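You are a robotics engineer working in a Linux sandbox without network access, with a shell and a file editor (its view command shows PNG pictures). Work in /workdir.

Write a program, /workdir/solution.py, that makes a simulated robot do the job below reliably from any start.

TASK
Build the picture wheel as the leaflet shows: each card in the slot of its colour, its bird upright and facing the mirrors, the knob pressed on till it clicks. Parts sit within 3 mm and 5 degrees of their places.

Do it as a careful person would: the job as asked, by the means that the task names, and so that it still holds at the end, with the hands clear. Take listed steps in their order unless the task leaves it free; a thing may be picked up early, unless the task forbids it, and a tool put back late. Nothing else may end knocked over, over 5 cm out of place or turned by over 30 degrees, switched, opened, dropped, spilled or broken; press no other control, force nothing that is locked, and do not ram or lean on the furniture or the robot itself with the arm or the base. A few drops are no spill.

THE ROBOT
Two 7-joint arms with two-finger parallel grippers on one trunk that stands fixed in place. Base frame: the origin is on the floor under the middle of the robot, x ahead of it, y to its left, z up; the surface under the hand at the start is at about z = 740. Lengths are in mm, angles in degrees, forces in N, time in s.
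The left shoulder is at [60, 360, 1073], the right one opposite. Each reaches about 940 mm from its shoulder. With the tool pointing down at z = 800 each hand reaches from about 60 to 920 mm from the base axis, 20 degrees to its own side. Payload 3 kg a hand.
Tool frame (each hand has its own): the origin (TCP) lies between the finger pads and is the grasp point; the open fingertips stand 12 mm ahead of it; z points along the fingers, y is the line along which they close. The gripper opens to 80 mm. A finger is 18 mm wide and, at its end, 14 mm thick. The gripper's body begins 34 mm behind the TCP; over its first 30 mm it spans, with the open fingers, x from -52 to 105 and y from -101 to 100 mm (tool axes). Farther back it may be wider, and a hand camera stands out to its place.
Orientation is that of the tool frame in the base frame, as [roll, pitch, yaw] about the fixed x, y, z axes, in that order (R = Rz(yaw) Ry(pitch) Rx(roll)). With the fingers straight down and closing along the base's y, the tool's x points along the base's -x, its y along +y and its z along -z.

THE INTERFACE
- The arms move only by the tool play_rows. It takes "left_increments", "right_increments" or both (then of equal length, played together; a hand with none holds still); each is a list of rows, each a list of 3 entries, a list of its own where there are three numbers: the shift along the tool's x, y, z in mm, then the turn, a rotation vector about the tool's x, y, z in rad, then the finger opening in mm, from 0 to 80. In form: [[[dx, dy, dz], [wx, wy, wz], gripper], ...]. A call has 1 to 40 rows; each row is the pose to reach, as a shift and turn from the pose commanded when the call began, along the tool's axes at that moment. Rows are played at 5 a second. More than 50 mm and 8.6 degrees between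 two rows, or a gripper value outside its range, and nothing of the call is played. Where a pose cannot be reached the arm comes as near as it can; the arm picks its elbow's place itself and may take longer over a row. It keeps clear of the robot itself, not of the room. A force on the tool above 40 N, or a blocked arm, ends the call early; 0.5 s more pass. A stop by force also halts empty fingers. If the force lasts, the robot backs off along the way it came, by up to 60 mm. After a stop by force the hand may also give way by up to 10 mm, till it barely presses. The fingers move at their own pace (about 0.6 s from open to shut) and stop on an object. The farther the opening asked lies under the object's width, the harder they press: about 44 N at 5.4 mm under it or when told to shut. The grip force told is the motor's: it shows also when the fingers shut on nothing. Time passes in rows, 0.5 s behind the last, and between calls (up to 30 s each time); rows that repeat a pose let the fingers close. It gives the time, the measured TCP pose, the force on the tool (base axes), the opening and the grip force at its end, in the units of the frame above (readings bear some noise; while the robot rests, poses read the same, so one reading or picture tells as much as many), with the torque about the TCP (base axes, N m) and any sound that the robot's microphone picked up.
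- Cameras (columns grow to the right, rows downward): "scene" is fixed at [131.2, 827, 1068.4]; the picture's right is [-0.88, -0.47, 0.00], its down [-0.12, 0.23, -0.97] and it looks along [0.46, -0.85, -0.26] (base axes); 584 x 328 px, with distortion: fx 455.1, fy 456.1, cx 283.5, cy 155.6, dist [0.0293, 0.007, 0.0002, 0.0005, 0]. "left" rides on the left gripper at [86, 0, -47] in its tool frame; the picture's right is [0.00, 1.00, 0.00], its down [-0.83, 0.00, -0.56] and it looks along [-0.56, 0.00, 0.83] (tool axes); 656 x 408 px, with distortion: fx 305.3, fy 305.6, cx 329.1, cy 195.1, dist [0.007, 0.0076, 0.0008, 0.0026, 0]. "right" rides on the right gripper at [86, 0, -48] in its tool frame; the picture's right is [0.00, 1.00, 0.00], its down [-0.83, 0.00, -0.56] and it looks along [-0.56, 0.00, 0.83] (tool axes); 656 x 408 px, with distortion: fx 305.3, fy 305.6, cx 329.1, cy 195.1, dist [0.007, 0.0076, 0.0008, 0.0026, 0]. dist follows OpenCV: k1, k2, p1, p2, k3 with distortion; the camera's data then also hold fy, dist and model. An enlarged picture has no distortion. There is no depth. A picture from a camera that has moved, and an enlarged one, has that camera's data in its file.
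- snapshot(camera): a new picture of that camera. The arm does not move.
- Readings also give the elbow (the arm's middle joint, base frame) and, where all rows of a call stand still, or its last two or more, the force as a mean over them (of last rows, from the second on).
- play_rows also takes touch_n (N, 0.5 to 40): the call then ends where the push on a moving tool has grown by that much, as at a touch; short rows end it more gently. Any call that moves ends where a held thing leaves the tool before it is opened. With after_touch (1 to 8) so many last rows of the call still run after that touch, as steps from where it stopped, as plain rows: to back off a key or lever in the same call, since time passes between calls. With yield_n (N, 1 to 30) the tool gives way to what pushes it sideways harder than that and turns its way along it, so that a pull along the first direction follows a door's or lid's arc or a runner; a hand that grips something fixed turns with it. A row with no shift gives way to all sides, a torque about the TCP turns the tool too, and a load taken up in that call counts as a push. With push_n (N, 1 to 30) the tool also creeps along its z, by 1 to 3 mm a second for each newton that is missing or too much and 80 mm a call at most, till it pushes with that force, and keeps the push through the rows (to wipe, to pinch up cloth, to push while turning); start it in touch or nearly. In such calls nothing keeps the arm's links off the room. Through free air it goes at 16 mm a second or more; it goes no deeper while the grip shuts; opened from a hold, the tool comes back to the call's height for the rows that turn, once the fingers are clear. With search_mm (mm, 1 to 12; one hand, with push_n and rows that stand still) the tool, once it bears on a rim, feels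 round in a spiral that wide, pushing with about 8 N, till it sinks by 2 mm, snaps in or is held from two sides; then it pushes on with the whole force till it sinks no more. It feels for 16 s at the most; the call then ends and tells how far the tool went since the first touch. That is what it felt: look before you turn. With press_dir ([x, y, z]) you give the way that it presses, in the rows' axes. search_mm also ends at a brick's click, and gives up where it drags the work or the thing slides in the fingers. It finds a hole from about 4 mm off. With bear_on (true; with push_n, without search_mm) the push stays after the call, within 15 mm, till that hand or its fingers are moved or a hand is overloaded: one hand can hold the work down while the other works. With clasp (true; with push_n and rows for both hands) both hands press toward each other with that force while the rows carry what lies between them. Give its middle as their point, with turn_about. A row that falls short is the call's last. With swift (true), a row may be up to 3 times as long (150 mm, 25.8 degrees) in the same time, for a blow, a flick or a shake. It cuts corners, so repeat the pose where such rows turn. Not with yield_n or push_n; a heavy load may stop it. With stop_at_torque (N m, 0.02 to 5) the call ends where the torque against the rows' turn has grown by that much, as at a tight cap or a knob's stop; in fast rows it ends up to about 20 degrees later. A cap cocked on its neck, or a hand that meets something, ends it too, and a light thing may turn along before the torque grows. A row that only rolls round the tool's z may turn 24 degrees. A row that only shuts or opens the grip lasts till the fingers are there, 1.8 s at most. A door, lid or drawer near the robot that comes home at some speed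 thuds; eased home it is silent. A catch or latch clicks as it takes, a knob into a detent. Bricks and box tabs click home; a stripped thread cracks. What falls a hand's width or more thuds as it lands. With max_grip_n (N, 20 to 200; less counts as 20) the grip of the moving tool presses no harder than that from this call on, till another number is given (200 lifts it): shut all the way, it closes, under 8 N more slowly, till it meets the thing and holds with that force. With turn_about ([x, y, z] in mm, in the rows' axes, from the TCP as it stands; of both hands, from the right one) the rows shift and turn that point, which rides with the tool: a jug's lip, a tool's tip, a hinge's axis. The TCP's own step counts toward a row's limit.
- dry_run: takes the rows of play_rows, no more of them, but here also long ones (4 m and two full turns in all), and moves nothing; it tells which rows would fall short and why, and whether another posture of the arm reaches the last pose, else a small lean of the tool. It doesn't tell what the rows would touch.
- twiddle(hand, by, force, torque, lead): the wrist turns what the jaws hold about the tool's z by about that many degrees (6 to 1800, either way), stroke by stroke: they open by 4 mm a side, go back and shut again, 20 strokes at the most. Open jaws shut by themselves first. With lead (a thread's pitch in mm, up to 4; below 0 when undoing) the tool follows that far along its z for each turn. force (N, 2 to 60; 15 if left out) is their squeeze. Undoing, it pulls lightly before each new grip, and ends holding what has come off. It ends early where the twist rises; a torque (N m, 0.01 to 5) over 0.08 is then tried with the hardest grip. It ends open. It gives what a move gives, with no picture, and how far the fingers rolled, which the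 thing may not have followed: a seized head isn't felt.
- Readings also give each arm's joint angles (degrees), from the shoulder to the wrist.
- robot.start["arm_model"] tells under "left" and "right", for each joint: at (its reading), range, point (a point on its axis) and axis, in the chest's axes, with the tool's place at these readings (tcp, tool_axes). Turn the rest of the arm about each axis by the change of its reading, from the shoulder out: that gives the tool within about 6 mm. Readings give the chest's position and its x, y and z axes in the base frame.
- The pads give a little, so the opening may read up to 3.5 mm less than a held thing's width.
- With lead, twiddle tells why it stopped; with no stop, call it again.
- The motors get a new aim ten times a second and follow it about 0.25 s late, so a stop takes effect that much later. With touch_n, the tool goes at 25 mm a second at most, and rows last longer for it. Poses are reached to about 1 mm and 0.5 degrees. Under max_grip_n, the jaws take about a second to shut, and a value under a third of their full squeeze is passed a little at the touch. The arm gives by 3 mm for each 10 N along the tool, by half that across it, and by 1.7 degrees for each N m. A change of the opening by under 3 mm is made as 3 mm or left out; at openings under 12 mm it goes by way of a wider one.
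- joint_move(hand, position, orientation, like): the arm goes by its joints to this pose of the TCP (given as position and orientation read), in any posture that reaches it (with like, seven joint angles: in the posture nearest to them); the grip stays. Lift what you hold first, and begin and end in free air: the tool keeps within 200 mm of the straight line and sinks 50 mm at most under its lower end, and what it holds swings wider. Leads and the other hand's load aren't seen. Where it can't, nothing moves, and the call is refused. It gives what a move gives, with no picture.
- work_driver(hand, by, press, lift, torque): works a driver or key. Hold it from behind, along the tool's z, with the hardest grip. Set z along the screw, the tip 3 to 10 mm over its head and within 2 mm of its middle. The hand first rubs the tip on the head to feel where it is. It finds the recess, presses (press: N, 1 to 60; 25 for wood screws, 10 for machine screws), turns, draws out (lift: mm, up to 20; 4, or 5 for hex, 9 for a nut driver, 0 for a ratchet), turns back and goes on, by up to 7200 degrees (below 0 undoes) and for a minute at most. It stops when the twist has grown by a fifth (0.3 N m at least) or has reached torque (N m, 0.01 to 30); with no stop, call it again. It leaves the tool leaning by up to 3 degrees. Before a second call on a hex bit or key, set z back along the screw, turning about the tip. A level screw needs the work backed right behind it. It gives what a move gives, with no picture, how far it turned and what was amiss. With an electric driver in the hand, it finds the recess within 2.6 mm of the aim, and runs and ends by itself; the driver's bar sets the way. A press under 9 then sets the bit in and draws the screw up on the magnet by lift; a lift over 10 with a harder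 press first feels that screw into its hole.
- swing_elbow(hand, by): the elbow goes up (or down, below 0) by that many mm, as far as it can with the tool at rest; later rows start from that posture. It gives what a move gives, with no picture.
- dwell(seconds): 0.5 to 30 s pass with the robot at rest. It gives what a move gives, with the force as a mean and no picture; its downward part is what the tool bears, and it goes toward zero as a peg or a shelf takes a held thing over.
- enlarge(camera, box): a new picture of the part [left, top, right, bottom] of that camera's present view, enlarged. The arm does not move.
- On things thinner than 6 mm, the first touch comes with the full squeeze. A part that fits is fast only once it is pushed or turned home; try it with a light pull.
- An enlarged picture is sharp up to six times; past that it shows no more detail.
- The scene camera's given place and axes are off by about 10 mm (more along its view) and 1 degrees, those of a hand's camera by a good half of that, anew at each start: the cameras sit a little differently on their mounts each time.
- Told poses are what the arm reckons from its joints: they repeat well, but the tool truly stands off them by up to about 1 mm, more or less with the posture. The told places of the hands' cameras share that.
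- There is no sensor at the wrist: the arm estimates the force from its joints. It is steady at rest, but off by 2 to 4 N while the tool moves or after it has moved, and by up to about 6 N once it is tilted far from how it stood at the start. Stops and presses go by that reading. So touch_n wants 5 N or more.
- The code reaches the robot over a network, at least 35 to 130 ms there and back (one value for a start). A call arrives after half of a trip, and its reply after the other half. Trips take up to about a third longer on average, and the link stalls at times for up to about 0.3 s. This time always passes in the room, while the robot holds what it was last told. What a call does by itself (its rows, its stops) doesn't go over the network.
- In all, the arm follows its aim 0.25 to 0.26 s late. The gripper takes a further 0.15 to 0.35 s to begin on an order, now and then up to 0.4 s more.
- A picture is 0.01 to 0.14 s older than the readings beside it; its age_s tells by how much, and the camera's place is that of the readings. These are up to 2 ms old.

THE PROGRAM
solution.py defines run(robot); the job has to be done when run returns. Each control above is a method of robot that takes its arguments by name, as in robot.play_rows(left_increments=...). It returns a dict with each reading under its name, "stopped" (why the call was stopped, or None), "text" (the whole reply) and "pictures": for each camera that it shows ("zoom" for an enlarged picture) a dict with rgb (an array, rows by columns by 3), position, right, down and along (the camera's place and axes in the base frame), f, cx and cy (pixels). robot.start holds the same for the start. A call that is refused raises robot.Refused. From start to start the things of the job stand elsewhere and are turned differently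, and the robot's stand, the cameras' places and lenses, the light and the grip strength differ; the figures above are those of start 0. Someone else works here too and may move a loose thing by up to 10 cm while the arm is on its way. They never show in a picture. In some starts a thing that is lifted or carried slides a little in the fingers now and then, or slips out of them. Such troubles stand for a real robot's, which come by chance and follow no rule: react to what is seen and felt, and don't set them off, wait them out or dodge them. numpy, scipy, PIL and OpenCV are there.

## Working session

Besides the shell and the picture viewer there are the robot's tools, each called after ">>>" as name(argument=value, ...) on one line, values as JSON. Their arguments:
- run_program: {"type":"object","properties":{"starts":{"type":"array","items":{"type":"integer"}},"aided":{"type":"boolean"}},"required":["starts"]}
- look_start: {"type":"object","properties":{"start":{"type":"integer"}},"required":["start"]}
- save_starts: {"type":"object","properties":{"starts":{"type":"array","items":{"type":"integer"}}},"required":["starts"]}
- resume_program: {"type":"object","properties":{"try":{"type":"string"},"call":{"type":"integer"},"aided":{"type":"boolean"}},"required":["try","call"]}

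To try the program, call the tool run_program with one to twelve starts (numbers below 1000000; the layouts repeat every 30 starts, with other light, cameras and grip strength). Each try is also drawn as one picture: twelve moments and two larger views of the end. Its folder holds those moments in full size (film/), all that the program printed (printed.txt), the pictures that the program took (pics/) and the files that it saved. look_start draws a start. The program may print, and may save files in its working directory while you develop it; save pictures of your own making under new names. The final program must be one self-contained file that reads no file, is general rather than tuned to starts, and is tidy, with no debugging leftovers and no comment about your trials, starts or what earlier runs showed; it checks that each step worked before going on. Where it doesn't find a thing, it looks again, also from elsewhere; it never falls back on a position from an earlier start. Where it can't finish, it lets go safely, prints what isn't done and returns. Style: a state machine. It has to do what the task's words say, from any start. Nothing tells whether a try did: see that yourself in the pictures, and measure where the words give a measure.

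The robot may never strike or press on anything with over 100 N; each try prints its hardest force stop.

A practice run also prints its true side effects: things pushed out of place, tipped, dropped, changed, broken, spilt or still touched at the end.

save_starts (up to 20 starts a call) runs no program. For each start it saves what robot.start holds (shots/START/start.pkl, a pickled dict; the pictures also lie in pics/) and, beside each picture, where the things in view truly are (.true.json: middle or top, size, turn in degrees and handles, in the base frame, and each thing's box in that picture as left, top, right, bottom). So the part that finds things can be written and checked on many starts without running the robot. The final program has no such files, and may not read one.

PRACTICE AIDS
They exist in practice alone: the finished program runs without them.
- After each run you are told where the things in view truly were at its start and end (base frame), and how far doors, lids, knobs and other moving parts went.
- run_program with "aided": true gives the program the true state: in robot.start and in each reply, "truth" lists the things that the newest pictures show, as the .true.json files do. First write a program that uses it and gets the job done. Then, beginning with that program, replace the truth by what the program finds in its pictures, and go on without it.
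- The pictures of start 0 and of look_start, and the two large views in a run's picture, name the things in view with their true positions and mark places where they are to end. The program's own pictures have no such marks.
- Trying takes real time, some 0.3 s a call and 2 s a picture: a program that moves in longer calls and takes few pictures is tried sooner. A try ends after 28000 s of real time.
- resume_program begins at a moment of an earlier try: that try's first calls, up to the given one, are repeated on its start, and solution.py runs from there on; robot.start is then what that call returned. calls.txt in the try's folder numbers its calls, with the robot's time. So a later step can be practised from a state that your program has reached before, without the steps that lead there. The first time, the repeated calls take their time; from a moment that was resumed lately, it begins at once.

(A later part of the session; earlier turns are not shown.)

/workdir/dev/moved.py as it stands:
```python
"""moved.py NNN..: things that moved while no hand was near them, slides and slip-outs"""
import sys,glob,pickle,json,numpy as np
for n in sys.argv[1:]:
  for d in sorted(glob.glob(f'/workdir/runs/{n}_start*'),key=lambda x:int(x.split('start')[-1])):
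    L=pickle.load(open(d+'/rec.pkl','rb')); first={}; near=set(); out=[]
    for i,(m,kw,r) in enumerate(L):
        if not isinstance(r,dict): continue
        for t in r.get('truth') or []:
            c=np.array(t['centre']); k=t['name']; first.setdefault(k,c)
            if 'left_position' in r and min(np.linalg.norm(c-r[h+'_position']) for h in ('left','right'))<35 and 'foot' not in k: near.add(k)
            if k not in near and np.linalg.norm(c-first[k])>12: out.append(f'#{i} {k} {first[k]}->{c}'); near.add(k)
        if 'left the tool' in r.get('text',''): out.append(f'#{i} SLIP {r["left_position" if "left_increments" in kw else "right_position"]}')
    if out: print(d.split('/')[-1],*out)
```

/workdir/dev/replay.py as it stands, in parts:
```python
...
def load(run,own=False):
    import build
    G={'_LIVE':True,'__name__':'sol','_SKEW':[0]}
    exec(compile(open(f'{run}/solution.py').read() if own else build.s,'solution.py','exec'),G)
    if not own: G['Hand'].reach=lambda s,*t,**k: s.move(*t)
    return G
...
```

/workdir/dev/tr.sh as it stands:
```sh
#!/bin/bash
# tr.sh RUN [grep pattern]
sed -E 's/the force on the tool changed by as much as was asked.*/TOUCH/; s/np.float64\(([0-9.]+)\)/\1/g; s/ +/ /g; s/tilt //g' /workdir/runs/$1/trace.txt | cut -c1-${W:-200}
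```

>>> run_program(starts=[120,123,124,128,139,146,147,132,129,130,143,145], aided=true)

```text
start 120: the program ran to its end; ended at 758 s after 457 calls; force stops 0; side effects: none; picture: runs/034_start120/film.png
truly, at the start (base frame, mm): walnut wheel foot middle [531.0, 58.0, 799.0], turned 46.0 degrees; brass bearing middle [464.0, 347.0, 753.0], turned -64.0 degrees; slotted platter middle [625.0, 348.0, 762.0], turned -46.0 degrees; mirror drum middle [623.0, -138.0, 779.0], turned -11.0 degrees; red bird card middle [551.0, -157.0, 774.0], turned -84.0 degrees; orange bird card middle [487.0, -218.0, 774.0], turned -84.0 degrees; yellow bird card middle [562.0, -264.0, 774.0], turned -84.0 degrees; green bird card middle [476.0, -110.0, 774.0], turned -84.0 degrees; teal bird card middle [492.0, -271.0, 774.0], turned -84.0 degrees; blue bird card middle [556.0, -211.0, 774.0], turned -84.0 degrees; purple bird card middle [481.0, -164.0, 774.0], turned -84.0 degrees; pink bird card middle [545.0, -103.0, 774.0], turned -84.0 degrees; ball knob middle [389.0, -161.0, 751.0], turned 48.0 degrees; bird card board middle [578.0, -181.0, 748.0], turned -84.0 degrees; platter board middle [590.0, 349.0, 750.0], turned -91.0 degrees
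truly, at the end (base frame, mm): walnut wheel foot middle [532.0, 58.0, 799.0], turned 46.0 degrees; brass bearing middle [532.0, 58.0, 775.0], turned -20.0 degrees; slotted platter middle [532.0, 58.0, 794.0], turned -155.0 degrees; mirror drum middle [531.0, 58.0, 817.0], turned 113.0 degrees; red bird card middle [561.0, -6.0, 812.0], turned -155.0 degrees; orange bird card middle [508.0, -8.0, 812.0], turned 160.0 degrees; yellow bird card middle [468.0, 29.0, 812.0], turned 115.0 degrees; green bird card middle [466.0, 82.0, 812.0], turned 70.0 degrees; teal bird card middle [502.0, 121.0, 812.0], turned 25.0 degrees; blue bird card middle [556.0, 124.0, 812.0], turned -20.0 degrees; purple bird card middle [595.0, 88.0, 812.0], turned -65.0 degrees; pink bird card middle [598.0, 34.0, 812.0], turned -110.0 degrees; ball knob middle [532.0, 58.0, 861.0], turned 24.0 degrees; platter board middle [590.0, 349.0, 750.0], turned -91.0 degrees; bird card board middle [578.0, -181.0, 748.0], turned -84.0 degrees
orange: the orange is not where it was
orange: the orange is not where it was
orange: the orange is not where it was
The picture wheel is built.
calls 458 clock 758.3 cpu 51

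start 123: the program ran to its end; ended at 720 s after 430 calls; force stops 0; side effects: none; picture: runs/034_start123/film.png
truly, at the start (base frame, mm): walnut wheel foot middle [485.0, 90.0, 799.0], turned -63.0 degrees; brass bearing middle [485.0, 319.0, 753.0], turned -91.0 degrees; slotted platter middle [620.0, 316.0, 762.0], turned -46.0 degrees; mirror drum middle [651.0, -201.0, 779.0], turned -151.0 degrees; red bird card middle [562.0, -189.0, 774.0], turned -89.0 degrees; orange bird card middle [493.0, -245.0, 774.0], turned -89.0 degrees; yellow bird card middle [564.0, -297.0, 774.0], turned -89.0 degrees; green bird card middle [491.0, -137.0, 774.0], turned -89.0 degrees; teal bird card middle [494.0, -299.0, 774.0], turned -89.0 degrees; blue bird card middle [563.0, -243.0, 774.0], turned -89.0 degrees; purple bird card middle [492.0, -191.0, 774.0], turned -89.0 degrees; pink bird card middle [561.0, -135.0, 774.0], turned -89.0 degrees; ball knob middle [705.0, -382.0, 751.0], turned -104.0 degrees; bird card board middle [587.0, -216.0, 748.0], turned -89.0 degrees; picture wheel leaflet middle [884.0, 89.0, 873.0], turned -99.0 degrees; platter board middle [585.0, 317.0, 750.0], turned -91.0 degrees
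truly, at the end (base frame, mm): walnut wheel foot middle [484.0, 90.0, 799.0], turned -63.0 degrees; slotted platter middle [484.0, 90.0, 794.0], turned -156.0 degrees; mirror drum middle [484.0, 90.0, 817.0], turned -23.0 degrees; red bird card middle [513.0, 26.0, 812.0], turned -156.0 degrees; orange bird card middle [460.0, 24.0, 812.0], turned 159.0 degrees; yellow bird card middle [421.0, 61.0, 812.0], turned 114.0 degrees; green bird card middle [419.0, 114.0, 812.0], turned 69.0 degrees; teal bird card middle [455.0, 153.0, 812.0], turned 24.0 degrees; blue bird card middle [509.0, 156.0, 812.0], turned -21.0 degrees; purple bird card middle [548.0, 119.0, 812.0], turned -66.0 degrees; pink bird card middle [550.0, 65.0, 812.0], turned -111.0 degrees; ball knob middle [484.0, 90.0, 861.0], turned 175.0 degrees; platter board middle [585.0, 317.0, 750.0], turned -91.0 degrees; bird card board middle [587.0, -216.0, 748.0], turned -89.0 degrees
The picture wheel is built.
calls 431 clock 719.8 cpu 64

start 124: the program ran to its end; ended at 771 s after 467 calls; force stops 0; side effects: none; picture: runs/034_start124/film.png
truly, at the start (base frame, mm): walnut wheel foot middle [372.0, -8.0, 799.0], turned 78.0 degrees; brass bearing middle [386.0, 336.0, 753.0], turned -100.0 degrees; slotted platter middle [519.0, 312.0, 762.0], turned -55.0 degrees; mirror drum middle [549.0, -187.0, 779.0], turned -42.0 degrees; red bird card middle [455.0, -183.0, 774.0], turned -90.0 degrees; orange bird card middle [385.0, -237.0, 774.0], turned -90.0 degrees; yellow bird card middle [455.0, -291.0, 774.0], turned -90.0 degrees; teal bird card middle [385.0, -291.0, 774.0], turned -90.0 degrees; blue bird card middle [455.0, -237.0, 774.0], turned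 -90.0 degrees; pink bird card middle [455.0, -129.0, 774.0], turned -90.0 degrees; ball knob middle [640.0, -293.0, 751.0], turned -91.0 degrees; picture wheel leaflet middle [830.0, 159.0, 873.0], turned -100.0 degrees; bird card board middle [480.0, -210.0, 748.0], turned -90.0 degrees; card pouch middle [580.0, -865.0, 786.0], turned -175.0 degrees
truly, at the end (base frame, mm): walnut wheel foot middle [372.0, -8.0, 799.0], turned 78.0 degrees; slotted platter middle [372.0, -8.0, 794.0], turned -154.0 degrees; mirror drum middle [372.0, -8.0, 817.0], turned 113.0 degrees; red bird card middle [402.0, -71.0, 812.0], turned -154.0 degrees; orange bird card middle [348.0, -74.0, 812.0], turned 161.0 degrees; yellow bird card middle [308.0, -38.0, 812.0], turned 116.0 degrees; green bird card middle [306.0, 15.0, 812.0], turned 71.0 degrees; teal bird card middle [341.0, 55.0, 812.0], turned 26.0 degrees; blue bird card middle [395.0, 58.0, 812.0], turned -19.0 degrees; purple bird card middle [435.0, 22.0, 812.0], turned -64.0 degrees; pink bird card middle [438.0, -31.0, 812.0], turned -109.0 degrees; ball knob middle [372.0, -8.0, 861.0], turned -11.0 degrees; platter board middle [485.0, 318.0, 750.0], turned -100.0 degrees; bird card board middle [479.0, -210.0, 748.0], turned -90.0 degrees
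platter: the platter slipped out of the fingers
The picture wheel is built.
calls 468 clock 771.4 cpu 58

start 128: the program ran to its end; ended at 698 s after 435 calls; force stops 0; side effects: none; picture: runs/034_start128/film.png
truly, at the start (base frame, mm): walnut wheel foot middle [631.0, 74.0, 799.0], turned -63.0 degrees; brass bearing middle [535.0, 428.0, 753.0], turned 176.0 degrees; slotted platter middle [679.0, 315.0, 762.0], turned -53.0 degrees; mirror drum middle [736.0, -71.0, 775.0], turned 81.0 degrees; red bird card middle [605.0, -183.0, 774.0], turned -90.0 degrees; orange bird card middle [535.0, -237.0, 774.0], turned -90.0 degrees; yellow bird card middle [605.0, -291.0, 774.0], turned -90.0 degrees; green bird card middle [535.0, -129.0, 774.0], turned -90.0 degrees; teal bird card middle [535.0, -291.0, 774.0], turned -90.0 degrees; blue bird card middle [605.0, -237.0, 774.0], turned -90.0 degrees; purple bird card middle [535.0, -183.0, 774.0], turned -90.0 degrees; pink bird card middle [605.0, -129.0, 774.0], turned -90.0 degrees; ball knob middle [466.0, -206.0, 751.0], turned -78.0 degrees; platter board middle [644.0, 320.0, 750.0], turned -98.0 degrees; bird card board middle [630.0, -210.0, 748.0], turned -90.0 degrees
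truly, at the end (base frame, mm): walnut wheel foot middle [631.0, 74.0, 799.0], turned -63.0 degrees; brass bearing middle [631.0, 73.0, 775.0], turned 170.0 degrees; slotted platter middle [631.0, 73.0, 794.0], turned -155.0 degrees; mirror drum middle [631.0, 73.0, 817.0], turned -112.0 degrees; red bird card middle [660.0, 10.0, 812.0], turned -155.0 degrees; orange bird card middle [607.0, 8.0, 812.0], turned 160.0 degrees; yellow bird card middle [567.0, 44.0, 812.0], turned 115.0 degrees; green bird card middle [565.0, 97.0, 812.0], turned 70.0 degrees; teal bird card middle [602.0, 137.0, 812.0], turned 25.0 degrees; blue bird card middle [656.0, 139.0, 812.0], turned -20.0 degrees; purple bird card middle [695.0, 103.0, 812.0], turned -65.0 degrees; pink bird card middle [697.0, 49.0, 812.0], turned -111.0 degrees; ball knob middle [631.0, 74.0, 861.0], turned 128.0 degrees; platter board middle [644.0, 320.0, 750.0], turned -98.0 degrees; bird card board middle [629.0, -210.0, 748.0], turned -90.0 degrees
knob: the knob is not where it was
The picture wheel is built.
calls 436 clock 697.8 cpu 54

start 139: the program ran to its end; ended at 671 s after 422 calls; force stops 0; side effects: none; picture: runs/034_start139/film.png
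truly, at the start (base frame, mm): walnut wheel foot middle [617.0, -73.0, 799.0], turned 37.0 degrees; brass bearing middle [592.0, 303.0, 753.0], turned -31.0 degrees; slotted platter middle [727.0, 216.0, 762.0], turned -61.0 degrees; mirror drum middle [809.0, -240.0, 779.0], turned 70.0 degrees; red bird card middle [655.0, -283.0, 774.0], turned -90.0 degrees; orange bird card middle [585.0, -337.0, 774.0], turned -90.0 degrees; yellow bird card middle [655.0, -391.0, 774.0], turned -90.0 degrees; green bird card middle [585.0, -229.0, 774.0], turned -90.0 degrees; teal bird card middle [585.0, -391.0, 774.0], turned -90.0 degrees; blue bird card middle [655.0, -337.0, 774.0], turned -90.0 degrees; purple bird card middle [585.0, -283.0, 774.0], turned -90.0 degrees; pink bird card middle [655.0, -229.0, 774.0], turned -90.0 degrees; ball knob middle [799.0, -430.0, 752.0], turned -112.0 degrees; bird card board middle [680.0, -310.0, 748.0], turned -90.0 degrees; platter board middle [694.0, 226.0, 750.0], turned -106.0 degrees
truly, at the end (base frame, mm): walnut wheel foot middle [616.0, -73.0, 799.0], turned 37.0 degrees; brass bearing middle [616.0, -74.0, 775.0], turned 63.0 degrees; slotted platter middle [616.0, -74.0, 794.0], turned -156.0 degrees; mirror drum middle [616.0, -74.0, 817.0], turned -112.0 degrees; red bird card middle [645.0, -138.0, 812.0], turned -156.0 degrees; orange bird card middle [591.0, -139.0, 812.0], turned 159.0 degrees; yellow bird card middle [552.0, -103.0, 812.0], turned 114.0 degrees; green bird card middle [551.0, -49.0, 812.0], turned 69.0 degrees; teal bird card middle [587.0, -10.0, 812.0], turned 24.0 degrees; blue bird card middle [641.0, -9.0, 812.0], turned -21.0 degrees; purple bird card middle [680.0, -45.0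, 812.0], turned -66.0 degrees; pink bird card middle [681.0, -99.0, 812.0], turned -111.0 degrees; ball knob middle [616.0, -73.0, 861.0], turned 154.0 degrees; bird card board middle [678.0, -310.0, 748.0], turned -90.0 degrees
red: the red did not go in
The picture wheel is built.
calls 423 clock 670.9 cpu 59

start 146: the program ran to its end; ended at 649 s after 411 calls; force stops 0; side effects: none; picture: runs/034_start146/film.png
truly, at the start (base frame, mm): walnut wheel foot middle [572.0, 44.0, 799.0], turned 82.0 degrees; brass bearing middle [420.0, 341.0, 753.0], turned -98.0 degrees; slotted platter middle [554.0, 322.0, 762.0], turned -53.0 degrees; mirror drum middle [590.0, -185.0, 779.0], turned -135.0 degrees; red bird card middle [520.0, -192.0, 774.0], turned -90.0 degrees; orange bird card middle [450.0, -246.0, 774.0], turned -90.0 degrees; yellow bird card middle [520.0, -300.0, 774.0], turned -90.0 degrees; green bird card middle [450.0, -138.0, 774.0], turned -90.0 degrees; teal bird card middle [450.0, -300.0, 774.0], turned -90.0 degrees; blue bird card middle [520.0, -246.0, 774.0], turned -90.0 degrees; purple bird card middle [450.0, -192.0, 774.0], turned -90.0 degrees; pink bird card middle [520.0, -138.0, 774.0], turned -90.0 degrees; ball knob middle [395.0, -342.0, 751.0], turned -120.0 degrees; bird card board middle [545.0, -219.0, 748.0], turned -90.0 degrees; picture wheel leaflet middle [841.0, 136.0, 873.0], turned -100.0 degrees
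truly, at the end (base frame, mm): walnut wheel foot middle [572.0, 43.0, 799.0], turned 82.0 degrees; slotted platter middle [572.0, 44.0, 794.0], turned -157.0 degrees; mirror drum middle [572.0, 44.0, 817.0], turned 67.0 degrees; red bird card middle [600.0, -21.0, 812.0], turned -157.0 degrees; orange bird card middle [546.0, -21.0, 812.0], turned 158.0 degrees; yellow bird card middle [508.0, 16.0, 812.0], turned 113.0 degrees; green bird card middle [507.0, 70.0, 812.0], turned 68.0 degrees; teal bird card middle [545.0, 108.0, 812.0], turned 23.0 degrees; blue bird card middle [598.0, 109.0, 812.0], turned -22.0 degrees; purple bird card middle [636.0, 72.0, 812.0], turned -67.0 degrees; pink bird card middle [637.0, 18.0, 812.0], turned -112.0 degrees; ball knob middle [572.0, 43.0, 861.0], turned -62.0 degrees; platter board middle [519.0, 327.0, 750.0], turned -98.0 degrees; bird card board middle [544.0, -219.0, 748.0], turned -90.0 degrees
The picture wheel is built.
calls 412 clock 648.8 cpu 49

start 147: the program ran to its end; ended at 745 s after 454 calls; force stops 0; side effects: none; picture: runs/034_start147/film.png
truly, at the start (base frame, mm): walnut wheel foot middle [440.0, 74.0, 799.0], turned -63.0 degrees; brass bearing middle [476.0, 368.0, 753.0], turned 91.0 degrees; slotted platter middle [598.0, 367.0, 762.0], turned 84.0 degrees; mirror drum middle [582.0, -127.0, 779.0], turned 155.0 degrees; red bird card middle [430.0, -188.0, 774.0], turned -91.0 degrees; orange bird card middle [359.0, -241.0, 774.0], turned -91.0 degrees; yellow bird card middle [428.0, -296.0, 774.0], turned -91.0 degrees; green bird card middle [360.0, -133.0, 774.0], turned -91.0 degrees; teal bird card middle [358.0, -295.0, 774.0], turned -91.0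 degrees; blue bird card middle [429.0, -242.0, 774.0], turned -91.0 degrees; purple bird card middle [360.0, -187.0, 774.0], turned -91.0 degrees; pink bird card middle [430.0, -134.0, 774.0], turned -91.0 degrees; ball knob middle [361.0, -361.0, 751.0], turned -117.0 degrees; picture wheel leaflet middle [852.0, -16.0, 873.0], turned -90.0 degrees; bird card board middle [454.0, -215.0, 748.0], turned -91.0 degrees; platter board middle [473.0, 351.0, 750.0], turned -91.0 degrees
truly, at the end (base frame, mm): walnut wheel foot middle [440.0, 74.0, 799.0], turned -63.0 degrees; slotted platter middle [440.0, 74.0, 794.0], turned -155.0 degrees; mirror drum middle [440.0, 74.0, 817.0], turned -22.0 degrees; red bird card middle [471.0, 11.0, 812.0], turned -154.0 degrees; orange bird card middle [417.0, 8.0, 812.0], turned 161.0 degrees; yellow bird card middle [377.0, 44.0, 812.0], turned 115.0 degrees; green bird card middle [374.0, 98.0, 812.0], turned 70.0 degrees; teal bird card middle [410.0, 137.0, 812.0], turned 26.0 degrees; blue bird card middle [464.0, 140.0, 812.0], turned -19.0 degrees; purple bird card middle [504.0, 105.0, 812.0], turned -65.0 degrees; pink bird card middle [506.0, 50.0, 812.0], turned -110.0 degrees; ball knob middle [440.0, 74.0, 861.0], turned 60.0 degrees; platter board middle [473.0, 351.0, 750.0], turned -91.0 degrees; bird card board middle [453.0, -215.0, 748.0], turned -91.0 degrees
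drum: the drum slipped out of the fingers
red: the red slipped out of the fingers
The picture wheel is built.
calls 455 clock 745.0 cpu 50

start 132: the program ran to its end; ended at 641 s after 394 calls; force stops 0; side effects: none; picture: runs/034_start132/film.png
truly, at the start (base frame, mm): walnut wheel foot middle [600.0, 43.0, 799.0], turned 116.0 degrees; brass bearing middle [553.0, 306.0, 753.0], turned -86.0 degrees; slotted platter middle [687.0, 314.0, 762.0], turned -42.0 degrees; mirror drum middle [775.0, -154.0, 779.0], turned -110.0 degrees; red bird card middle [645.0, -177.0, 774.0], turned -85.0 degrees; orange bird card middle [580.0, -237.0, 774.0], turned -85.0 degrees; yellow bird card middle [655.0, -284.0, 774.0], turned -85.0 degrees; green bird card middle [570.0, -129.0, 774.0], turned -85.0 degrees; teal bird card middle [585.0, -291.0, 774.0], turned -85.0 degrees; blue bird card middle [650.0, -231.0, 774.0], turned -85.0 degrees; purple bird card middle [575.0, -183.0, 774.0], turned -85.0 degrees; pink bird card middle [640.0, -123.0, 774.0], turned -85.0 degrees; ball knob middle [539.0, -149.0, 759.0], turned -140.0 degrees; bird card board middle [672.0, -201.0, 748.0], turned -85.0 degrees
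truly, at the end (base frame, mm): walnut wheel foot middle [600.0, 43.0, 799.0], turned 116.0 degrees; brass bearing middle [600.0, 43.0, 775.0], turned -50.0 degrees; slotted platter middle [600.0, 43.0, 794.0], turned -154.0 degrees; mirror drum middle [600.0, 43.0, 817.0], turned 71.0 degrees; red bird card middle [631.0, -20.0, 812.0], turned -153.0 degrees; orange bird card middle [578.0, -23.0, 812.0], turned 161.0 degrees; yellow bird card middle [537.0, 12.0, 812.0], turned 116.0 degrees; green bird card middle [533.0, 65.0, 812.0], turned 71.0 degrees; teal bird card middle [569.0, 106.0, 812.0], turned 26.0 degrees; blue bird card middle [623.0, 109.0, 812.0], turned -18.0 degrees; purple bird card middle [663.0, 74.0, 812.0], turned -63.0 degrees; pink bird card middle [666.0, 20.0, 812.0], turned -109.0 degrees; ball knob middle [600.0, 43.0, 861.0], turned -178.0 degrees; platter board middle [652.0, 312.0, 750.0], turned -87.0 degrees
The picture wheel is built.
calls 395 clock 641.4 cpu 54

start 129: the program ran to its end; ended at 278 s after 154 calls; force stops 0; side effects: none; picture: runs/034_start129/film.png
truly, at the start (base frame, mm): walnut wheel foot middle [372.0, 26.0, 799.0], turned 91.0 degrees; brass bearing middle [361.0, 343.0, 753.0], turned -44.0 degrees; slotted platter middle [531.0, 315.0, 762.0], turned -32.0 degrees; mirror drum middle [606.0, -91.0, 777.0], turned -154.0 degrees; red bird card middle [464.0, -187.0, 774.0], turned -90.0 degrees; orange bird card middle [394.0, -241.0, 774.0], turned -90.0 degrees; yellow bird card middle [464.0, -295.0, 774.0], turned -90.0 degrees; green bird card middle [394.0, -133.0, 774.0], turned -90.0 degrees; teal bird card middle [394.0, -295.0, 774.0], turned -90.0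 degrees; blue bird card middle [464.0, -241.0, 774.0], turned -90.0 degrees; purple bird card middle [394.0, -187.0, 774.0], turned -90.0 degrees; pink bird card middle [464.0, -133.0, 774.0], turned -90.0 degrees; ball knob middle [615.0, -260.0, 759.0], turned -121.0 degrees; bird card board middle [489.0, -214.0, 748.0], turned -90.0 degrees; picture wheel leaflet middle [852.0, -7.0, 873.0], turned -87.0 degrees
truly, at the end (base frame, mm): walnut wheel foot middle [372.0, 26.0, 799.0], turned 91.0 degrees; brass bearing middle [361.0, 343.0, 753.0], turned -44.0 degrees; slotted platter middle [531.0, 315.0, 762.0], turned -32.0 degrees; mirror drum middle [606.0, -91.0, 777.0], turned -154.0 degrees; red bird card middle [464.0, -187.0, 774.0], turned -90.0 degrees; orange bird card middle [394.0, -241.0, 774.0], turned -90.0 degrees; yellow bird card middle [464.0, -295.0, 774.0], turned -90.0 degrees; green bird card middle [394.0, -133.0, 774.0], turned -90.0 degrees; teal bird card middle [394.0, -295.0, 774.0], turned -90.0 degrees; blue bird card middle [464.0, -241.0, 774.0], turned -90.0 degrees; purple bird card middle [394.0, -187.0, 774.0], turned -90.0 degrees; pink bird card middle [464.0, -133.0, 774.0], turned -90.0 degrees; ball knob middle [615.0, -260.0, 759.0], turned -121.0 degrees; platter board middle [497.0, 307.0, 750.0], turned -77.0 degrees; bird card board middle [489.0, -214.0, 748.0], turned -90.0 degrees
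bearing: the bearing is not where it was
bearing: the bearing is not where it was
bearing: the bearing is not where it was
bearing: the bearing is not where it was
bearing: the bearing is not where it was
bearing: the bearing is not where it was
bearing: the bearing is not where it was
bearing: the fingers met something on their way to the bearing
bearing: the bearing is not where it was
bearing: the bearing is not where it was
Not done: bearing, platter, drum, red, orange, yellow, green, teal, blue, purple, pink, knob
calls 155 clock 278.1 cpu 32

start 130: the program ran to its end; ended at 658 s after 412 calls; force stops 0; side effects: none; picture: runs/034_start130/film.png
truly, at the start (base frame, mm): walnut wheel foot middle [662.0, 5.0, 799.0], turned 25.0 degrees; brass bearing middle [596.0, 436.0, 753.0], turned 95.0 degrees; slotted platter middle [738.0, 339.0, 762.0], turned -50.0 degrees; mirror drum middle [809.0, -223.0, 779.0], turned -142.0 degrees; red bird card middle [680.0, -179.0, 774.0], turned -92.0 degrees; orange bird card middle [609.0, -231.0, 774.0], turned -92.0 degrees; yellow bird card middle [677.0, -287.0, 774.0], turned -92.0 degrees; green bird card middle [612.0, -123.0, 774.0], turned -92.0 degrees; teal bird card middle [607.0, -285.0, 774.0], turned -92.0 degrees; blue bird card middle [678.0, -233.0, 774.0], turned -92.0 degrees; purple bird card middle [610.0, -177.0, 774.0], turned -92.0 degrees; pink bird card middle [682.0, -125.0, 774.0], turned -92.0 degrees; ball knob middle [558.0, -292.0, 751.0], turned -32.0 degrees; bird card board middle [704.0, -207.0, 748.0], turned -92.0 degrees; platter board middle [703.0, 342.0, 750.0], turned -95.0 degrees
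truly, at the end (base frame, mm): walnut wheel foot middle [662.0, 5.0, 799.0], turned 25.0 degrees; brass bearing middle [661.0, 4.0, 775.0], turned 98.0 degrees; slotted platter middle [662.0, 4.0, 794.0], turned -154.0 degrees; mirror drum middle [661.0, 4.0, 817.0], turned 24.0 degrees; red bird card middle [692.0, -59.0, 812.0], turned -154.0 degrees; orange bird card middle [639.0, -62.0, 812.0], turned 161.0 degrees; yellow bird card middle [598.0, -26.0, 812.0], turned 116.0 degrees; green bird card middle [595.0, 27.0, 812.0], turned 71.0 degrees; teal bird card middle [631.0, 67.0, 812.0], turned 26.0 degrees; blue bird card middle [685.0, 70.0, 812.0], turned -19.0 degrees; purple bird card middle [725.0, 34.0, 812.0], turned -65.0 degrees; pink bird card middle [728.0, -19.0, 812.0], turned -109.0 degrees; ball knob middle [662.0, 5.0, 861.0], turned -58.0 degrees; platter board middle [703.0, 343.0, 750.0], turned -95.0 degrees
The picture wheel is built.
calls 413 clock 658.1 cpu 54

start 143: the program ran to its end; ended at 788 s after 489 calls; force stops 0; side effects: none; picture: runs/034_start143/film.png
truly, at the start (base frame, mm): walnut wheel foot middle [379.0, 49.0, 799.0], turned -115.0 degrees; brass bearing middle [376.0, 344.0, 753.0], turned -86.0 degrees; slotted platter middle [511.0, 353.0, 762.0], turned -41.0 degrees; mirror drum middle [526.0, -92.0, 777.0], turned 157.0 degrees; red bird card middle [463.0, -187.0, 774.0], turned -92.0 degrees; orange bird card middle [391.0, -238.0, 774.0], turned -92.0 degrees; yellow bird card middle [459.0, -295.0, 774.0], turned -92.0 degrees; green bird card middle [395.0, -131.0, 774.0], turned -92.0 degrees; teal bird card middle [389.0, -292.0, 774.0], turned -92.0 degrees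; blue bird card middle [461.0, -241.0, 774.0], turned -92.0 degrees; purple bird card middle [393.0, -185.0, 774.0], turned -92.0 degrees; pink bird card middle [465.0, -133.0, 774.0], turned -92.0 degrees; ball knob middle [546.0, -265.0, 759.0], turned -17.0 degrees; bird card board middle [487.0, -215.0, 748.0], turned -92.0 degrees
truly, at the end (base frame, mm): walnut wheel foot middle [379.0, 49.0, 799.0], turned -115.0 degrees; brass bearing middle [379.0, 49.0, 775.0], turned -48.0 degrees; slotted platter middle [379.0, 49.0, 794.0], turned -154.0 degrees; mirror drum middle [379.0, 49.0, 817.0], turned -65.0 degrees; red bird card middle [410.0, -14.0, 812.0], turned -154.0 degrees; orange bird card middle [357.0, -17.0, 812.0], turned 161.0 degrees; yellow bird card middle [317.0, 18.0, 812.0], turned 116.0 degrees; green bird card middle [312.0, 71.0, 812.0], turned 71.0 degrees; teal bird card middle [349.0, 112.0, 812.0], turned 26.0 degrees; blue bird card middle [402.0, 116.0, 812.0], turned -19.0 degrees; purple bird card middle [442.0, 80.0, 812.0], turned -64.0 degrees; pink bird card middle [445.0, 26.0, 812.0], turned -109.0 degrees; ball knob middle [379.0, 49.0, 861.0], turned 2.0 degrees; platter board middle [476.0, 350.0, 750.0], turned -86.0 degrees; bird card board middle [487.0, -215.0, 748.0], turned -92.0 degrees
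knob: the knob is not where it was
The picture wheel is built.
calls 490 clock 788.5 cpu 64

start 145: the program ran to its end; ended at 745 s after 451 calls; force stops 0; side effects: none; picture: runs/034_start145/film.png
truly, at the start (base frame, mm): walnut wheel foot middle [411.0, 96.0, 799.0], turned -163.0 degrees; brass bearing middle [388.0, 305.0, 753.0], turned -82.0 degrees; slotted platter middle [522.0, 324.0, 762.0], turned -37.0 degrees; mirror drum middle [595.0, -189.0, 779.0], turned -98.0 degrees; red bird card middle [470.0, -187.0, 774.0], turned -98.0 degrees; orange bird card middle [393.0, -231.0, 774.0], turned -98.0 degrees; yellow bird card middle [455.0, -294.0, 774.0], turned -98.0 degrees; green bird card middle [408.0, -124.0, 774.0], turned -98.0 degrees; teal bird card middle [386.0, -285.0, 774.0], turned -98.0 degrees; blue bird card middle [463.0, -241.0, 774.0], turned -98.0 degrees; purple bird card middle [401.0, -178.0, 774.0], turned -98.0 degrees; pink bird card middle [477.0, -134.0, 774.0], turned -98.0 degrees; ball knob middle [491.0, -318.0, 759.0], turned 33.0 degrees; bird card board middle [491.0, -218.0, 748.0], turned -98.0 degrees; picture wheel leaflet middle [809.0, 27.0, 873.0], turned -103.0 degrees; platter board middle [487.0, 319.0, 750.0], turned -82.0 degrees
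truly, at the end (base frame, mm): walnut wheel foot middle [411.0, 96.0, 799.0], turned -163.0 degrees; slotted platter middle [411.0, 96.0, 794.0], turned -154.0 degrees; mirror drum middle [411.0, 96.0, 817.0], turned 24.0 degrees; red bird card middle [442.0, 33.0, 812.0], turned -154.0 degrees; orange bird card middle [388.0, 30.0, 812.0], turned 161.0 degrees; yellow bird card middle [348.0, 66.0, 812.0], turned 115.0 degrees; green bird card middle [345.0, 119.0, 812.0], turned 71.0 degrees; teal bird card middle [381.0, 159.0, 812.0], turned 26.0 degrees; blue bird card middle [434.0, 162.0, 812.0], turned -19.0 degrees; purple bird card middle [474.0, 127.0, 812.0], turned -64.0 degrees; pink bird card middle [477.0, 73.0, 812.0], turned -109.0 degrees; ball knob middle [411.0, 96.0, 861.0], turned 27.0 degrees; platter board middle [486.0, 319.0, 750.0], turned -82.0 degrees; bird card board middle [489.0, -217.0, 748.0], turned -98.0 degrees
The picture wheel is built.
calls 452 clock 745.2 cpu 61
```

```bash
cd /workdir; python dev/sum.py 034; python dev/moved.py 034; W=150 dev/tr.sh 034_start129 | head -60
```

```text
== 034_start120 t=758 cards off 0.8 yaw 0 tilt 0 | drum -2 z817 | knob z861 | elbow 14 short 0 feel 2 setdown 0 str 0 tw 1
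     TROUBLE the orange is not where it was #158 q [0.12]
     TROUBLE the orange is not where it was #164 q [0.06]
     TROUBLE the orange is not where it was #170 q [0.03]
== 034_start123 t=720 cards off 1.3 yaw 0 tilt 0 | drum -2 z817 | knob z861 | elbow 7 short 0 feel 1 setdown 0 str 3 tw 1
== 034_start124 t=771 cards off 1.3 yaw 0 tilt 0 | drum -3 z817 | knob z861 | elbow 13 short 0 feel 2 setdown 0 str 2 tw 1
     #90 left [467.0, 197.0, 896.8] F [-0.4, -0.1, 0.9] w 0.0 heard: thud | stopped in row 7 (left hand): the held thing left the tool; the commanded pose is now the measured
     TROUBLE the platter slipped out of the fingers #90 q [0.85]
== 034_start128 t=698 cards off 1.3 yaw 1 tilt 0 | drum -2 z817 | knob z861 | elbow 7 short 0 feel 2 setdown 0 str 1 tw 1
     TROUBLE the knob is not where it was #363 q [0.0]
== 034_start129 t=278 cards off 300.4 yaw 167 tilt 0 | drum 13 z777 | knob z759 | elbow 7 short 0 feel 0 setdown 0 str 0 tw 0
     TROUBLE the bearing is not where it was #70 q [0.27]
     TROUBLE the bearing is not where it was #78 q [0.36]
     TROUBLE the bearing is not where it was #86 q [0.34]
     TROUBLE the bearing is not where it was #94 q [0.32]
     TROUBLE the bearing is not where it was #104 q [0.37]
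     TROUBLE the bearing is not where it was #112 q [0.34]
     TROUBLE the bearing is not where it was #120 q [0.32]
     TROUBLE the fingers met something on their way to the bearing #136 q [0.45]
     TROUBLE the bearing is not where it was #144 q [0.3]
     TROUBLE the bearing is not where it was #152 q [0.32]
== 034_start130 t=658 cards off 1.7 yaw 1 tilt 0 | drum -2 z817 | knob z861 | elbow 6 short 0 feel 2 setdown 0 str 2 tw 1
== 034_start132 t=641 cards off 1.1 yaw 1 tilt 0 | drum 0 z817 | knob z861 | elbow 5 short 0 feel 1 setdown 0 str 0 tw 2
== 034_start139 t=671 cards off 1.5 yaw 0 tilt 0 | drum -1 z817 | knob z861 | elbow 4 short 0 feel 1 setdown 0 str 1 tw 1
     TROUBLE the red did not go in #139 q [0.93, 0.84]
== 034_start143 t=788 cards off 1.1 yaw 0 tilt 0 | drum -1 z817 | knob z861 | elbow 21 short 0 feel 1 setdown 0 str 2 tw 1
     TROUBLE the knob is not where it was #416 q [0.0]
== 034_start145 t=745 cards off 0.7 yaw 1 tilt 0 | drum -2 z817 | knob z861 | elbow 17 short 0 feel 1 setdown 0 str 1 tw 1
== 034_start146 t=649 cards off 1.7 yaw 0 tilt 0 | drum -1 z817 | knob z861 | elbow 10 short 0 feel 1 setdown 0 str 0 tw 1
== 034_start147 t=745 cards off 1.5 yaw 1 tilt 0 | drum -2 z817 | knob z861 | elbow 14 short 1 feel 1 setdown 0 str 0 tw 1
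     #112 right [571.6, -112.2, 919.0] F [-1.5, 0.4, -0.6] w 17.6 stopped in row 4 (right hand): the held thing left the tool; the commanded pose is now the measured one
     TROUBLE the drum slipped out of the fingers #112 q [0.78]
     #149 right [430.1, -186.4, 819.1] F [-0.8, 0.3, -2.1] w 0.0 stopped in row 4 (right hand): the held thing left the tool; the commanded pose is now the measured one
     TROUBLE the red slipped out of the fingers #149 q [0.92]
034_start124 #90 SLIP [467.0, 197.0, 896.8]
034_start128 #362 ball knob [ 466. -206.  751.]->[ 454. -291.  751.]
034_start143 #415 ball knob [ 546. -265.  759.]->[ 571. -205.  759.]
034_start147 #112 SLIP [571.6, -112.2, 919.0] #149 SLIP [430.1, -186.4, 819.1] #381 picture wheel leaflet [852. -16. 873.]->[881. -12. 873.]
[survey foot] #0 t=0
 elbow right [16.0, 1.8, 42.3, 132.0, -1.7, 46.9, 104.5] -> [36.6, 1.4, 21.6, 132.1, -0.8, 46.8, 103.9]
 elbow right [25.3, -19.3, 2.7, 162.1, 0.7, 37.1, -62.9] -> [2.8, -21.4, 27.5, 161.9, 16.0, 38.2, -73.6]
 elbow right [8.8, -0.4, 36.7, 135.2, 0.2, 45.3, -89.8] -> [8.8, -0.4, 36.8, 135.2, 0.1, 45.4, -89.7]
 calibrated right [ 78.2 5.6 -49. ] [371.3 25.8 739.4] ERR [-0.5 -0.2 -0.1] 0/0 q 0.94
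 elbow right [16.9, -1.6, 33.7, 133.5, 1.2, 47.8, -140.6] -> [40.4, -1.4, 10.2, 133.7, 0.3, 47.7, -139.9]
 elbow left [16.4, -7.8, 38.4, 141.1, 7.0, 45.4, 95.2] -> [32.7, -6.6, 22.1, 141.1, 3.6, 45.2, 97.5]
 calibrated left [ 93.4 0.6 -48.2] [371.6 25.9 736.9] ERR [-0.2 -0.1 -2.6] 0/0 q 0.97
[locate bearing] #35 t=62
 measure bearing False [ 615.7 -111.7 774.3] q 0.00
 measure bearing False [ 394.3 -237.6 785.2] q 0.28
 measure bearing False [ 384.5 -232.4 754.9] q 0.33
 measure bearing False [608.6 495.9 763.9] q 0.00
 measure bearing False [621. 484.6 754.5] q 0.00
 measure bearing True [361. 342. 749.] ERR [ 0. -1. -4.] 15/0 q 0.79
[grasp bearing] #66 t=123
 grasp at left [359.4 344. 758.6] yaw -31 lean 5 cost 19
 TROUBLE the bearing is not where it was #70 q [0.27]
[recover bearing] #70 t=130
[locate bearing] #70 t=130
 measure bearing True [361. 342.2 749.3] ERR [-0. -0.8 -3.7] 13/0 q 0.77
[grasp bearing] #74 t=137
 grasp at left [359.6 343.9 759. ] yaw -40 lean 2 cost 75
 grasp at right [359.8 343.7 757.5] yaw 140 lean 13 cost 71
 TROUBLE the bearing is not where it was #78 q [0.36]
[recover bearing] #78 t=145
[locate bearing] #78 t=145
 measure bearing True [361. 342.1 749.1] ERR [ 0. -0.9 -3.9] 13/0 q 0.78
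[grasp bearing] #82 t=152
 grasp at left [359.6 343.8 758.9] yaw -40 lean 2 cost 79
 grasp at right [359.8 343.6 757.4] yaw 125 lean 13 cost 73
 TROUBLE the bearing is not where it was #86 q [0.34]
[recover bearing] #86 t=160
[locate bearing] #86 t=160
 measure bearing True [361.2 342. 749. ] ERR [ 0.2 -1. -4. ] 13/0 q 0.77
[grasp bearing] #90 t=166
 grasp at left [359.8 343.7 758.7] yaw -40 lean 2 cost 53
 grasp at right [360. 343.5 757.2] yaw 135 lean 13 cost 50
 TROUBLE the bearing is not where it was #94 q [0.32]
[recover bearing] #94 t=174
[locate bearing] #94 t=174
 elbow left [24.3, -27.7, -25.0, 167.8, -18.2, 38.8, 16.2] -> [-16.4, -27.1, 23.5, 167.6, 16.9, 38.8, -8.5]
 measure bearing True [361.1 342.2 748.9] ERR [ 0.1 -0.8 -4.1] 13/0 q 0.81
[grasp bearing] #100 t=186
 grasp at left [359.7 343.9 758.6] yaw -39 lean 2 cost 69
 grasp at right [359.9 343.6 757.2] yaw 137 lean 13 cost 63
 TROUBLE the bearing is not where it was #104 q [0.37]
[recover bearing] #104 t=194
[locate bearing] #104 t=194
 measure bearing True [361.1 342.3 749.2] ERR [ 0.1 -0.7 -3.8] 13/0 q 0.79
[grasp bearing] #108 t=200
 grasp at left [359.6 344. 758.9] yaw -39 lean 2 cost 68
 grasp at right [359.9 343.8 757.5] yaw 137 lean 13 cost 62
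 TROUBLE the bearing is not where it was #112 q [0.34]
[recover bearing] #112 t=209
[locate bearing] #112 t=209
 measure bearing True [361.1 342.2 749. ] ERR [ 0.1 -0.8 -4. ] 13/0 q 0.78
[grasp bearing] #116 t=215
 grasp at left [359.7 343.9 758.7] yaw -39 lean 3 cost 9
 TROUBLE the bearing is not where it was #120 q [0.32]
```

```bash
cd /workdir && cat dev/replay.py; cat dev/pic.py
```

```text
"""replay.py RUN [calls..] [own]: feeds a recorded run's replies to the present code, state by state from the recorded snapshots."""
import sys,pickle,glob,os,copy
import numpy as np, cv2
sys.path.insert(0,'/workdir/dev')
class End(BaseException): pass
def load(run,own=False):
    import build
    G={'_LIVE':True,'__name__':'sol','_SKEW':[0]}
    exec(compile(open(f'{run}/solution.py').read() if own else build.s,'solution.py','exec'),G)
    if not own: G['Hand'].reach=lambda s,*t,**k: s.move(*t)
    return G
def replay(run,want=None,own=False,G=None,recal=True,states=None):
    L=pickle.load(open(f'{run}/rec.pkl','rb')); G=G or load(run,own); S=pickle.load(open(f'{run}/snaps.pkl','rb'))
    fs=sorted(glob.glob(f'{run}/pics/*_zoom.png'),key=lambda f:int(os.path.basename(f).split('_')[0]))
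    fs=fs[len(fs)-sum(1 for e in L if e[0]=='enlarge' and not isinstance(e[2],str)):]
    moved=lambda e: isinstance(e[2],dict) and 'left_position' in e[2] and e[0]!='enlarge'
    class R:
        class Refused(Exception): pass
        start=L[0][2]; n=0; extra=0; hi=0
        def __getattr__(s,m):
            def call(**kw):
                if m=='dry_run' and L[min(s.n+1,len(L)-1)][0]!='dry_run': return {'text':''}
                if m!='enlarge' and (s.n>=s.hi or L[s.n+1][0]!=m or ('left_increments' in kw)!=('left_increments' in L[s.n+1][1])):
                    s.extra+=1
                    if s.extra>8: print('diverged at',s.n); raise End
                    G['_SKEW'][0]+=1
                    return dict([e[2] for e in L[:s.n+1] if moved(e)][-1],stopped=None)
                s.extra=0
                while m=='enlarge' and s.n<s.hi and L[s.n+1][0]!='enlarge':
                    s.n+=1; G['_SKEW'][0]-=1
                    if moved(L[s.n]): G['_JOB'].left.readings[0]=L[s.n][2]
                s.n+=1
                if s.n>s.hi or m=='enlarge' and kw['camera']!=L[s.n][1]['camera']: print('diverged (camera) at',s.n); raise End
                rep=L[s.n][2]
                if isinstance(rep,str): raise s.Refused(rep)
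                rep=dict(rep)
                if m=='enlarge':
                    k=sum(1 for e in L[:s.n] if e[0]=='enlarge' and not isinstance(e[2],str))
                    rep['pictures']={'zoom':dict(rep['pictures']['zoom'],rgb=cv2.imread(fs[k])[...,::-1].copy())}
                return rep
            return call
    mounts=None
    for i,(n,state,snap) in enumerate(S):
        hi=S[i+1][0] if i+1<len(S) else len(L)-1
        if hi==n or not hasattr(G['Job'],state): continue
        if want and not any(n<c<=hi for c in want): continue
        if states and state not in states: continue
        r=R(); r.n,r.hi=n,hi; G['_SKEW'][0]=0; rec=G['_Rec'](r); G['_LOG'][:]=L[:n+1]
        for k,e in enumerate(L[:n+1]):
            for t in (e[2].get('truth') or [] if isinstance(e[2],dict) else []): G['_TRUTH'][t['name']]=(t,k)
        j=G['_JOB']=G['_restore'](rec,copy.deepcopy(snap)); j.left.readings[0]=[e[2] for e in L[:n+1] if moved(e)][-1]
        if mounts:
            for h in (j.left,j.right): vars(h.mount).update(mounts[h.name])
        try: getattr(j,state)()
        except (End,G['Trouble']): pass
        if state=='survey' and recal and getattr(j,'calibrated',0): mounts={h.name:dict(vars(h.mount)) for h in (j.left,j.right)}
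    return G
def draw(G,entry):
    n,views,bodies,q,among,errs=entry; out=[]
    for view,er in zip(views,errs):
        view.error=er; im=np.clip(view.rgb,0,255).astype(np.uint8).copy()
        for b in bodies:
            S=G['outline'](view,b,[o for o in bodies if o is not b]+among)
            if not S: continue
            off,w=G['match_edges'](view,S,3); tol=max(1.3,.2*view.scale(b.place))
            for p,o,ww in zip(np.vstack([s[2] for s in S]),off,w):
                cv2.circle(im,(int(p[0]*16),int(p[1]*16)),22,(0,255,0) if abs(o)<tol and ww>.15 else (255,0,255),-1,cv2.LINE_AA,4)
        cv2.putText(im,'#%d q %s'%(n,np.round(q,2)),(5,20),0,.6,(255,255,0),2); out.append(cv2.resize(im,(656,408)))
    return out
def sheet(ims,path='/workdir/tmp/a.png',cols=3,scale=1.):
    cols=min(cols,len(ims)); ims=ims+[np.zeros_like(ims[0])]*(-len(ims)%cols)
    W=np.vstack([np.hstack(ims[k:k+cols]) for k in range(0,len(ims),cols)])
    cv2.imwrite(path,cv2.resize(W,None,fx=scale,fy=scale,interpolation=cv2.INTER_AREA)[...,::-1])
if __name__=='__main__':
    run=sys.argv[1]; calls=[int(a) for a in sys.argv[2:] if a.isdigit()]
    G=replay(run,calls,own='own' in sys.argv)
    ims=[]
    for c in calls:
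        e=[f for f in G['_FITS'] if f[0]==c]
        if e: ims+=draw(G,e[-1])
    if ims: sheet(ims,scale=.8)
"""pic.py RUN calls.. -> tmp/a.png with the zoom pictures of these calls"""
import sys,pickle,glob,os,cv2,numpy as np
def pics(run):
    L=pickle.load(open(f'/workdir/runs/{run}/rec.pkl','rb'))
    fs=sorted(glob.glob(f'/workdir/runs/{run}/pics/*_zoom.png'),key=lambda f:int(os.path.basename(f).split('_')[0]))
    idx=[i for i,e in enumerate(L) if e[0]=='enlarge' and not isinstance(e[2],str)]
    return dict(zip(idx,fs[len(fs)-len(idx):])),L
if __name__=='__main__':
    ims=[]
    for a in sys.argv[1:]:
        if '_' in a: P,_=pics(a); continue
        c=min(P,key=lambda k:abs(k-int(a))); im=cv2.resize(cv2.imread(P[c]),(656,408)); cv2.putText(im,str(c),(5,20),0,.6,(0,255,255),2); ims.append(im)
    cols=2 if len(ims) in (2,4) else min(3,len(ims)); ims+=[np.zeros_like(ims[0])]*(-len(ims)%cols)
    W=np.vstack([np.hstack(ims[k:k+cols]) for k in range(0,len(ims),cols)]); s=1 if cols<3 else .75
    cv2.imwrite('/workdir/tmp/a.png',cv2.resize(W,None,fx=s,fy=s,interpolation=cv2.INTER_AREA))
```

```bash
cd /workdir && python dev/replay.py runs/034_start129 66 70 78 | tail -8; python - <<'E'
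import pickle
L=pickle.load(open('runs/034_start129/rec.pkl','rb'))
print([(i,e[1]['camera'][0]) for i,e in enumerate(L[:80]) if e[0]=='enlarge'])
E
```

```text
  measure bearing True [361. 342. 749.] ERR [ 0. -1. -4.] tilt 15/0  q 0.79
[grasp bearing] #66 t=0
  grasp at left [359.4 344.  758.6] yaw -31 lean 5 cost 19
  TROUBLE the bearing is not where it was #70 q [0.27]
[grasp bearing] #74 t=0
  grasp at left [359.6 343.9 759. ] yaw -40 lean 2 cost 76
  grasp at right [359.8 343.7 757.5] yaw 140 lean 13 cost 72
  TROUBLE the bearing is not where it was #78 q [0.36]
[(2, 'l'), (4, 'r'), (7, 'r'), (11, 'r'), (13, 'r'), (17, 'r'), (21, 'r'), (27, 'l'), (31, 'l'), (33, 'l'), (35, 'l'), (38, 'l'), (40, 'l'), (42, 'l'), (44, 'l'), (46, 'l'), (48, 'l'), (50, 'l'), (52, 'l'), (54, 'l'), (56, 'l'), (58, 'l'), (60, 'l'), (62, 'l'), (64, 'l'), (66, 'l'), (68, 'l'), (70, 'l'), (72, 'l'), (74, 'l'), (76, 'l'), (78, 'l')]
```

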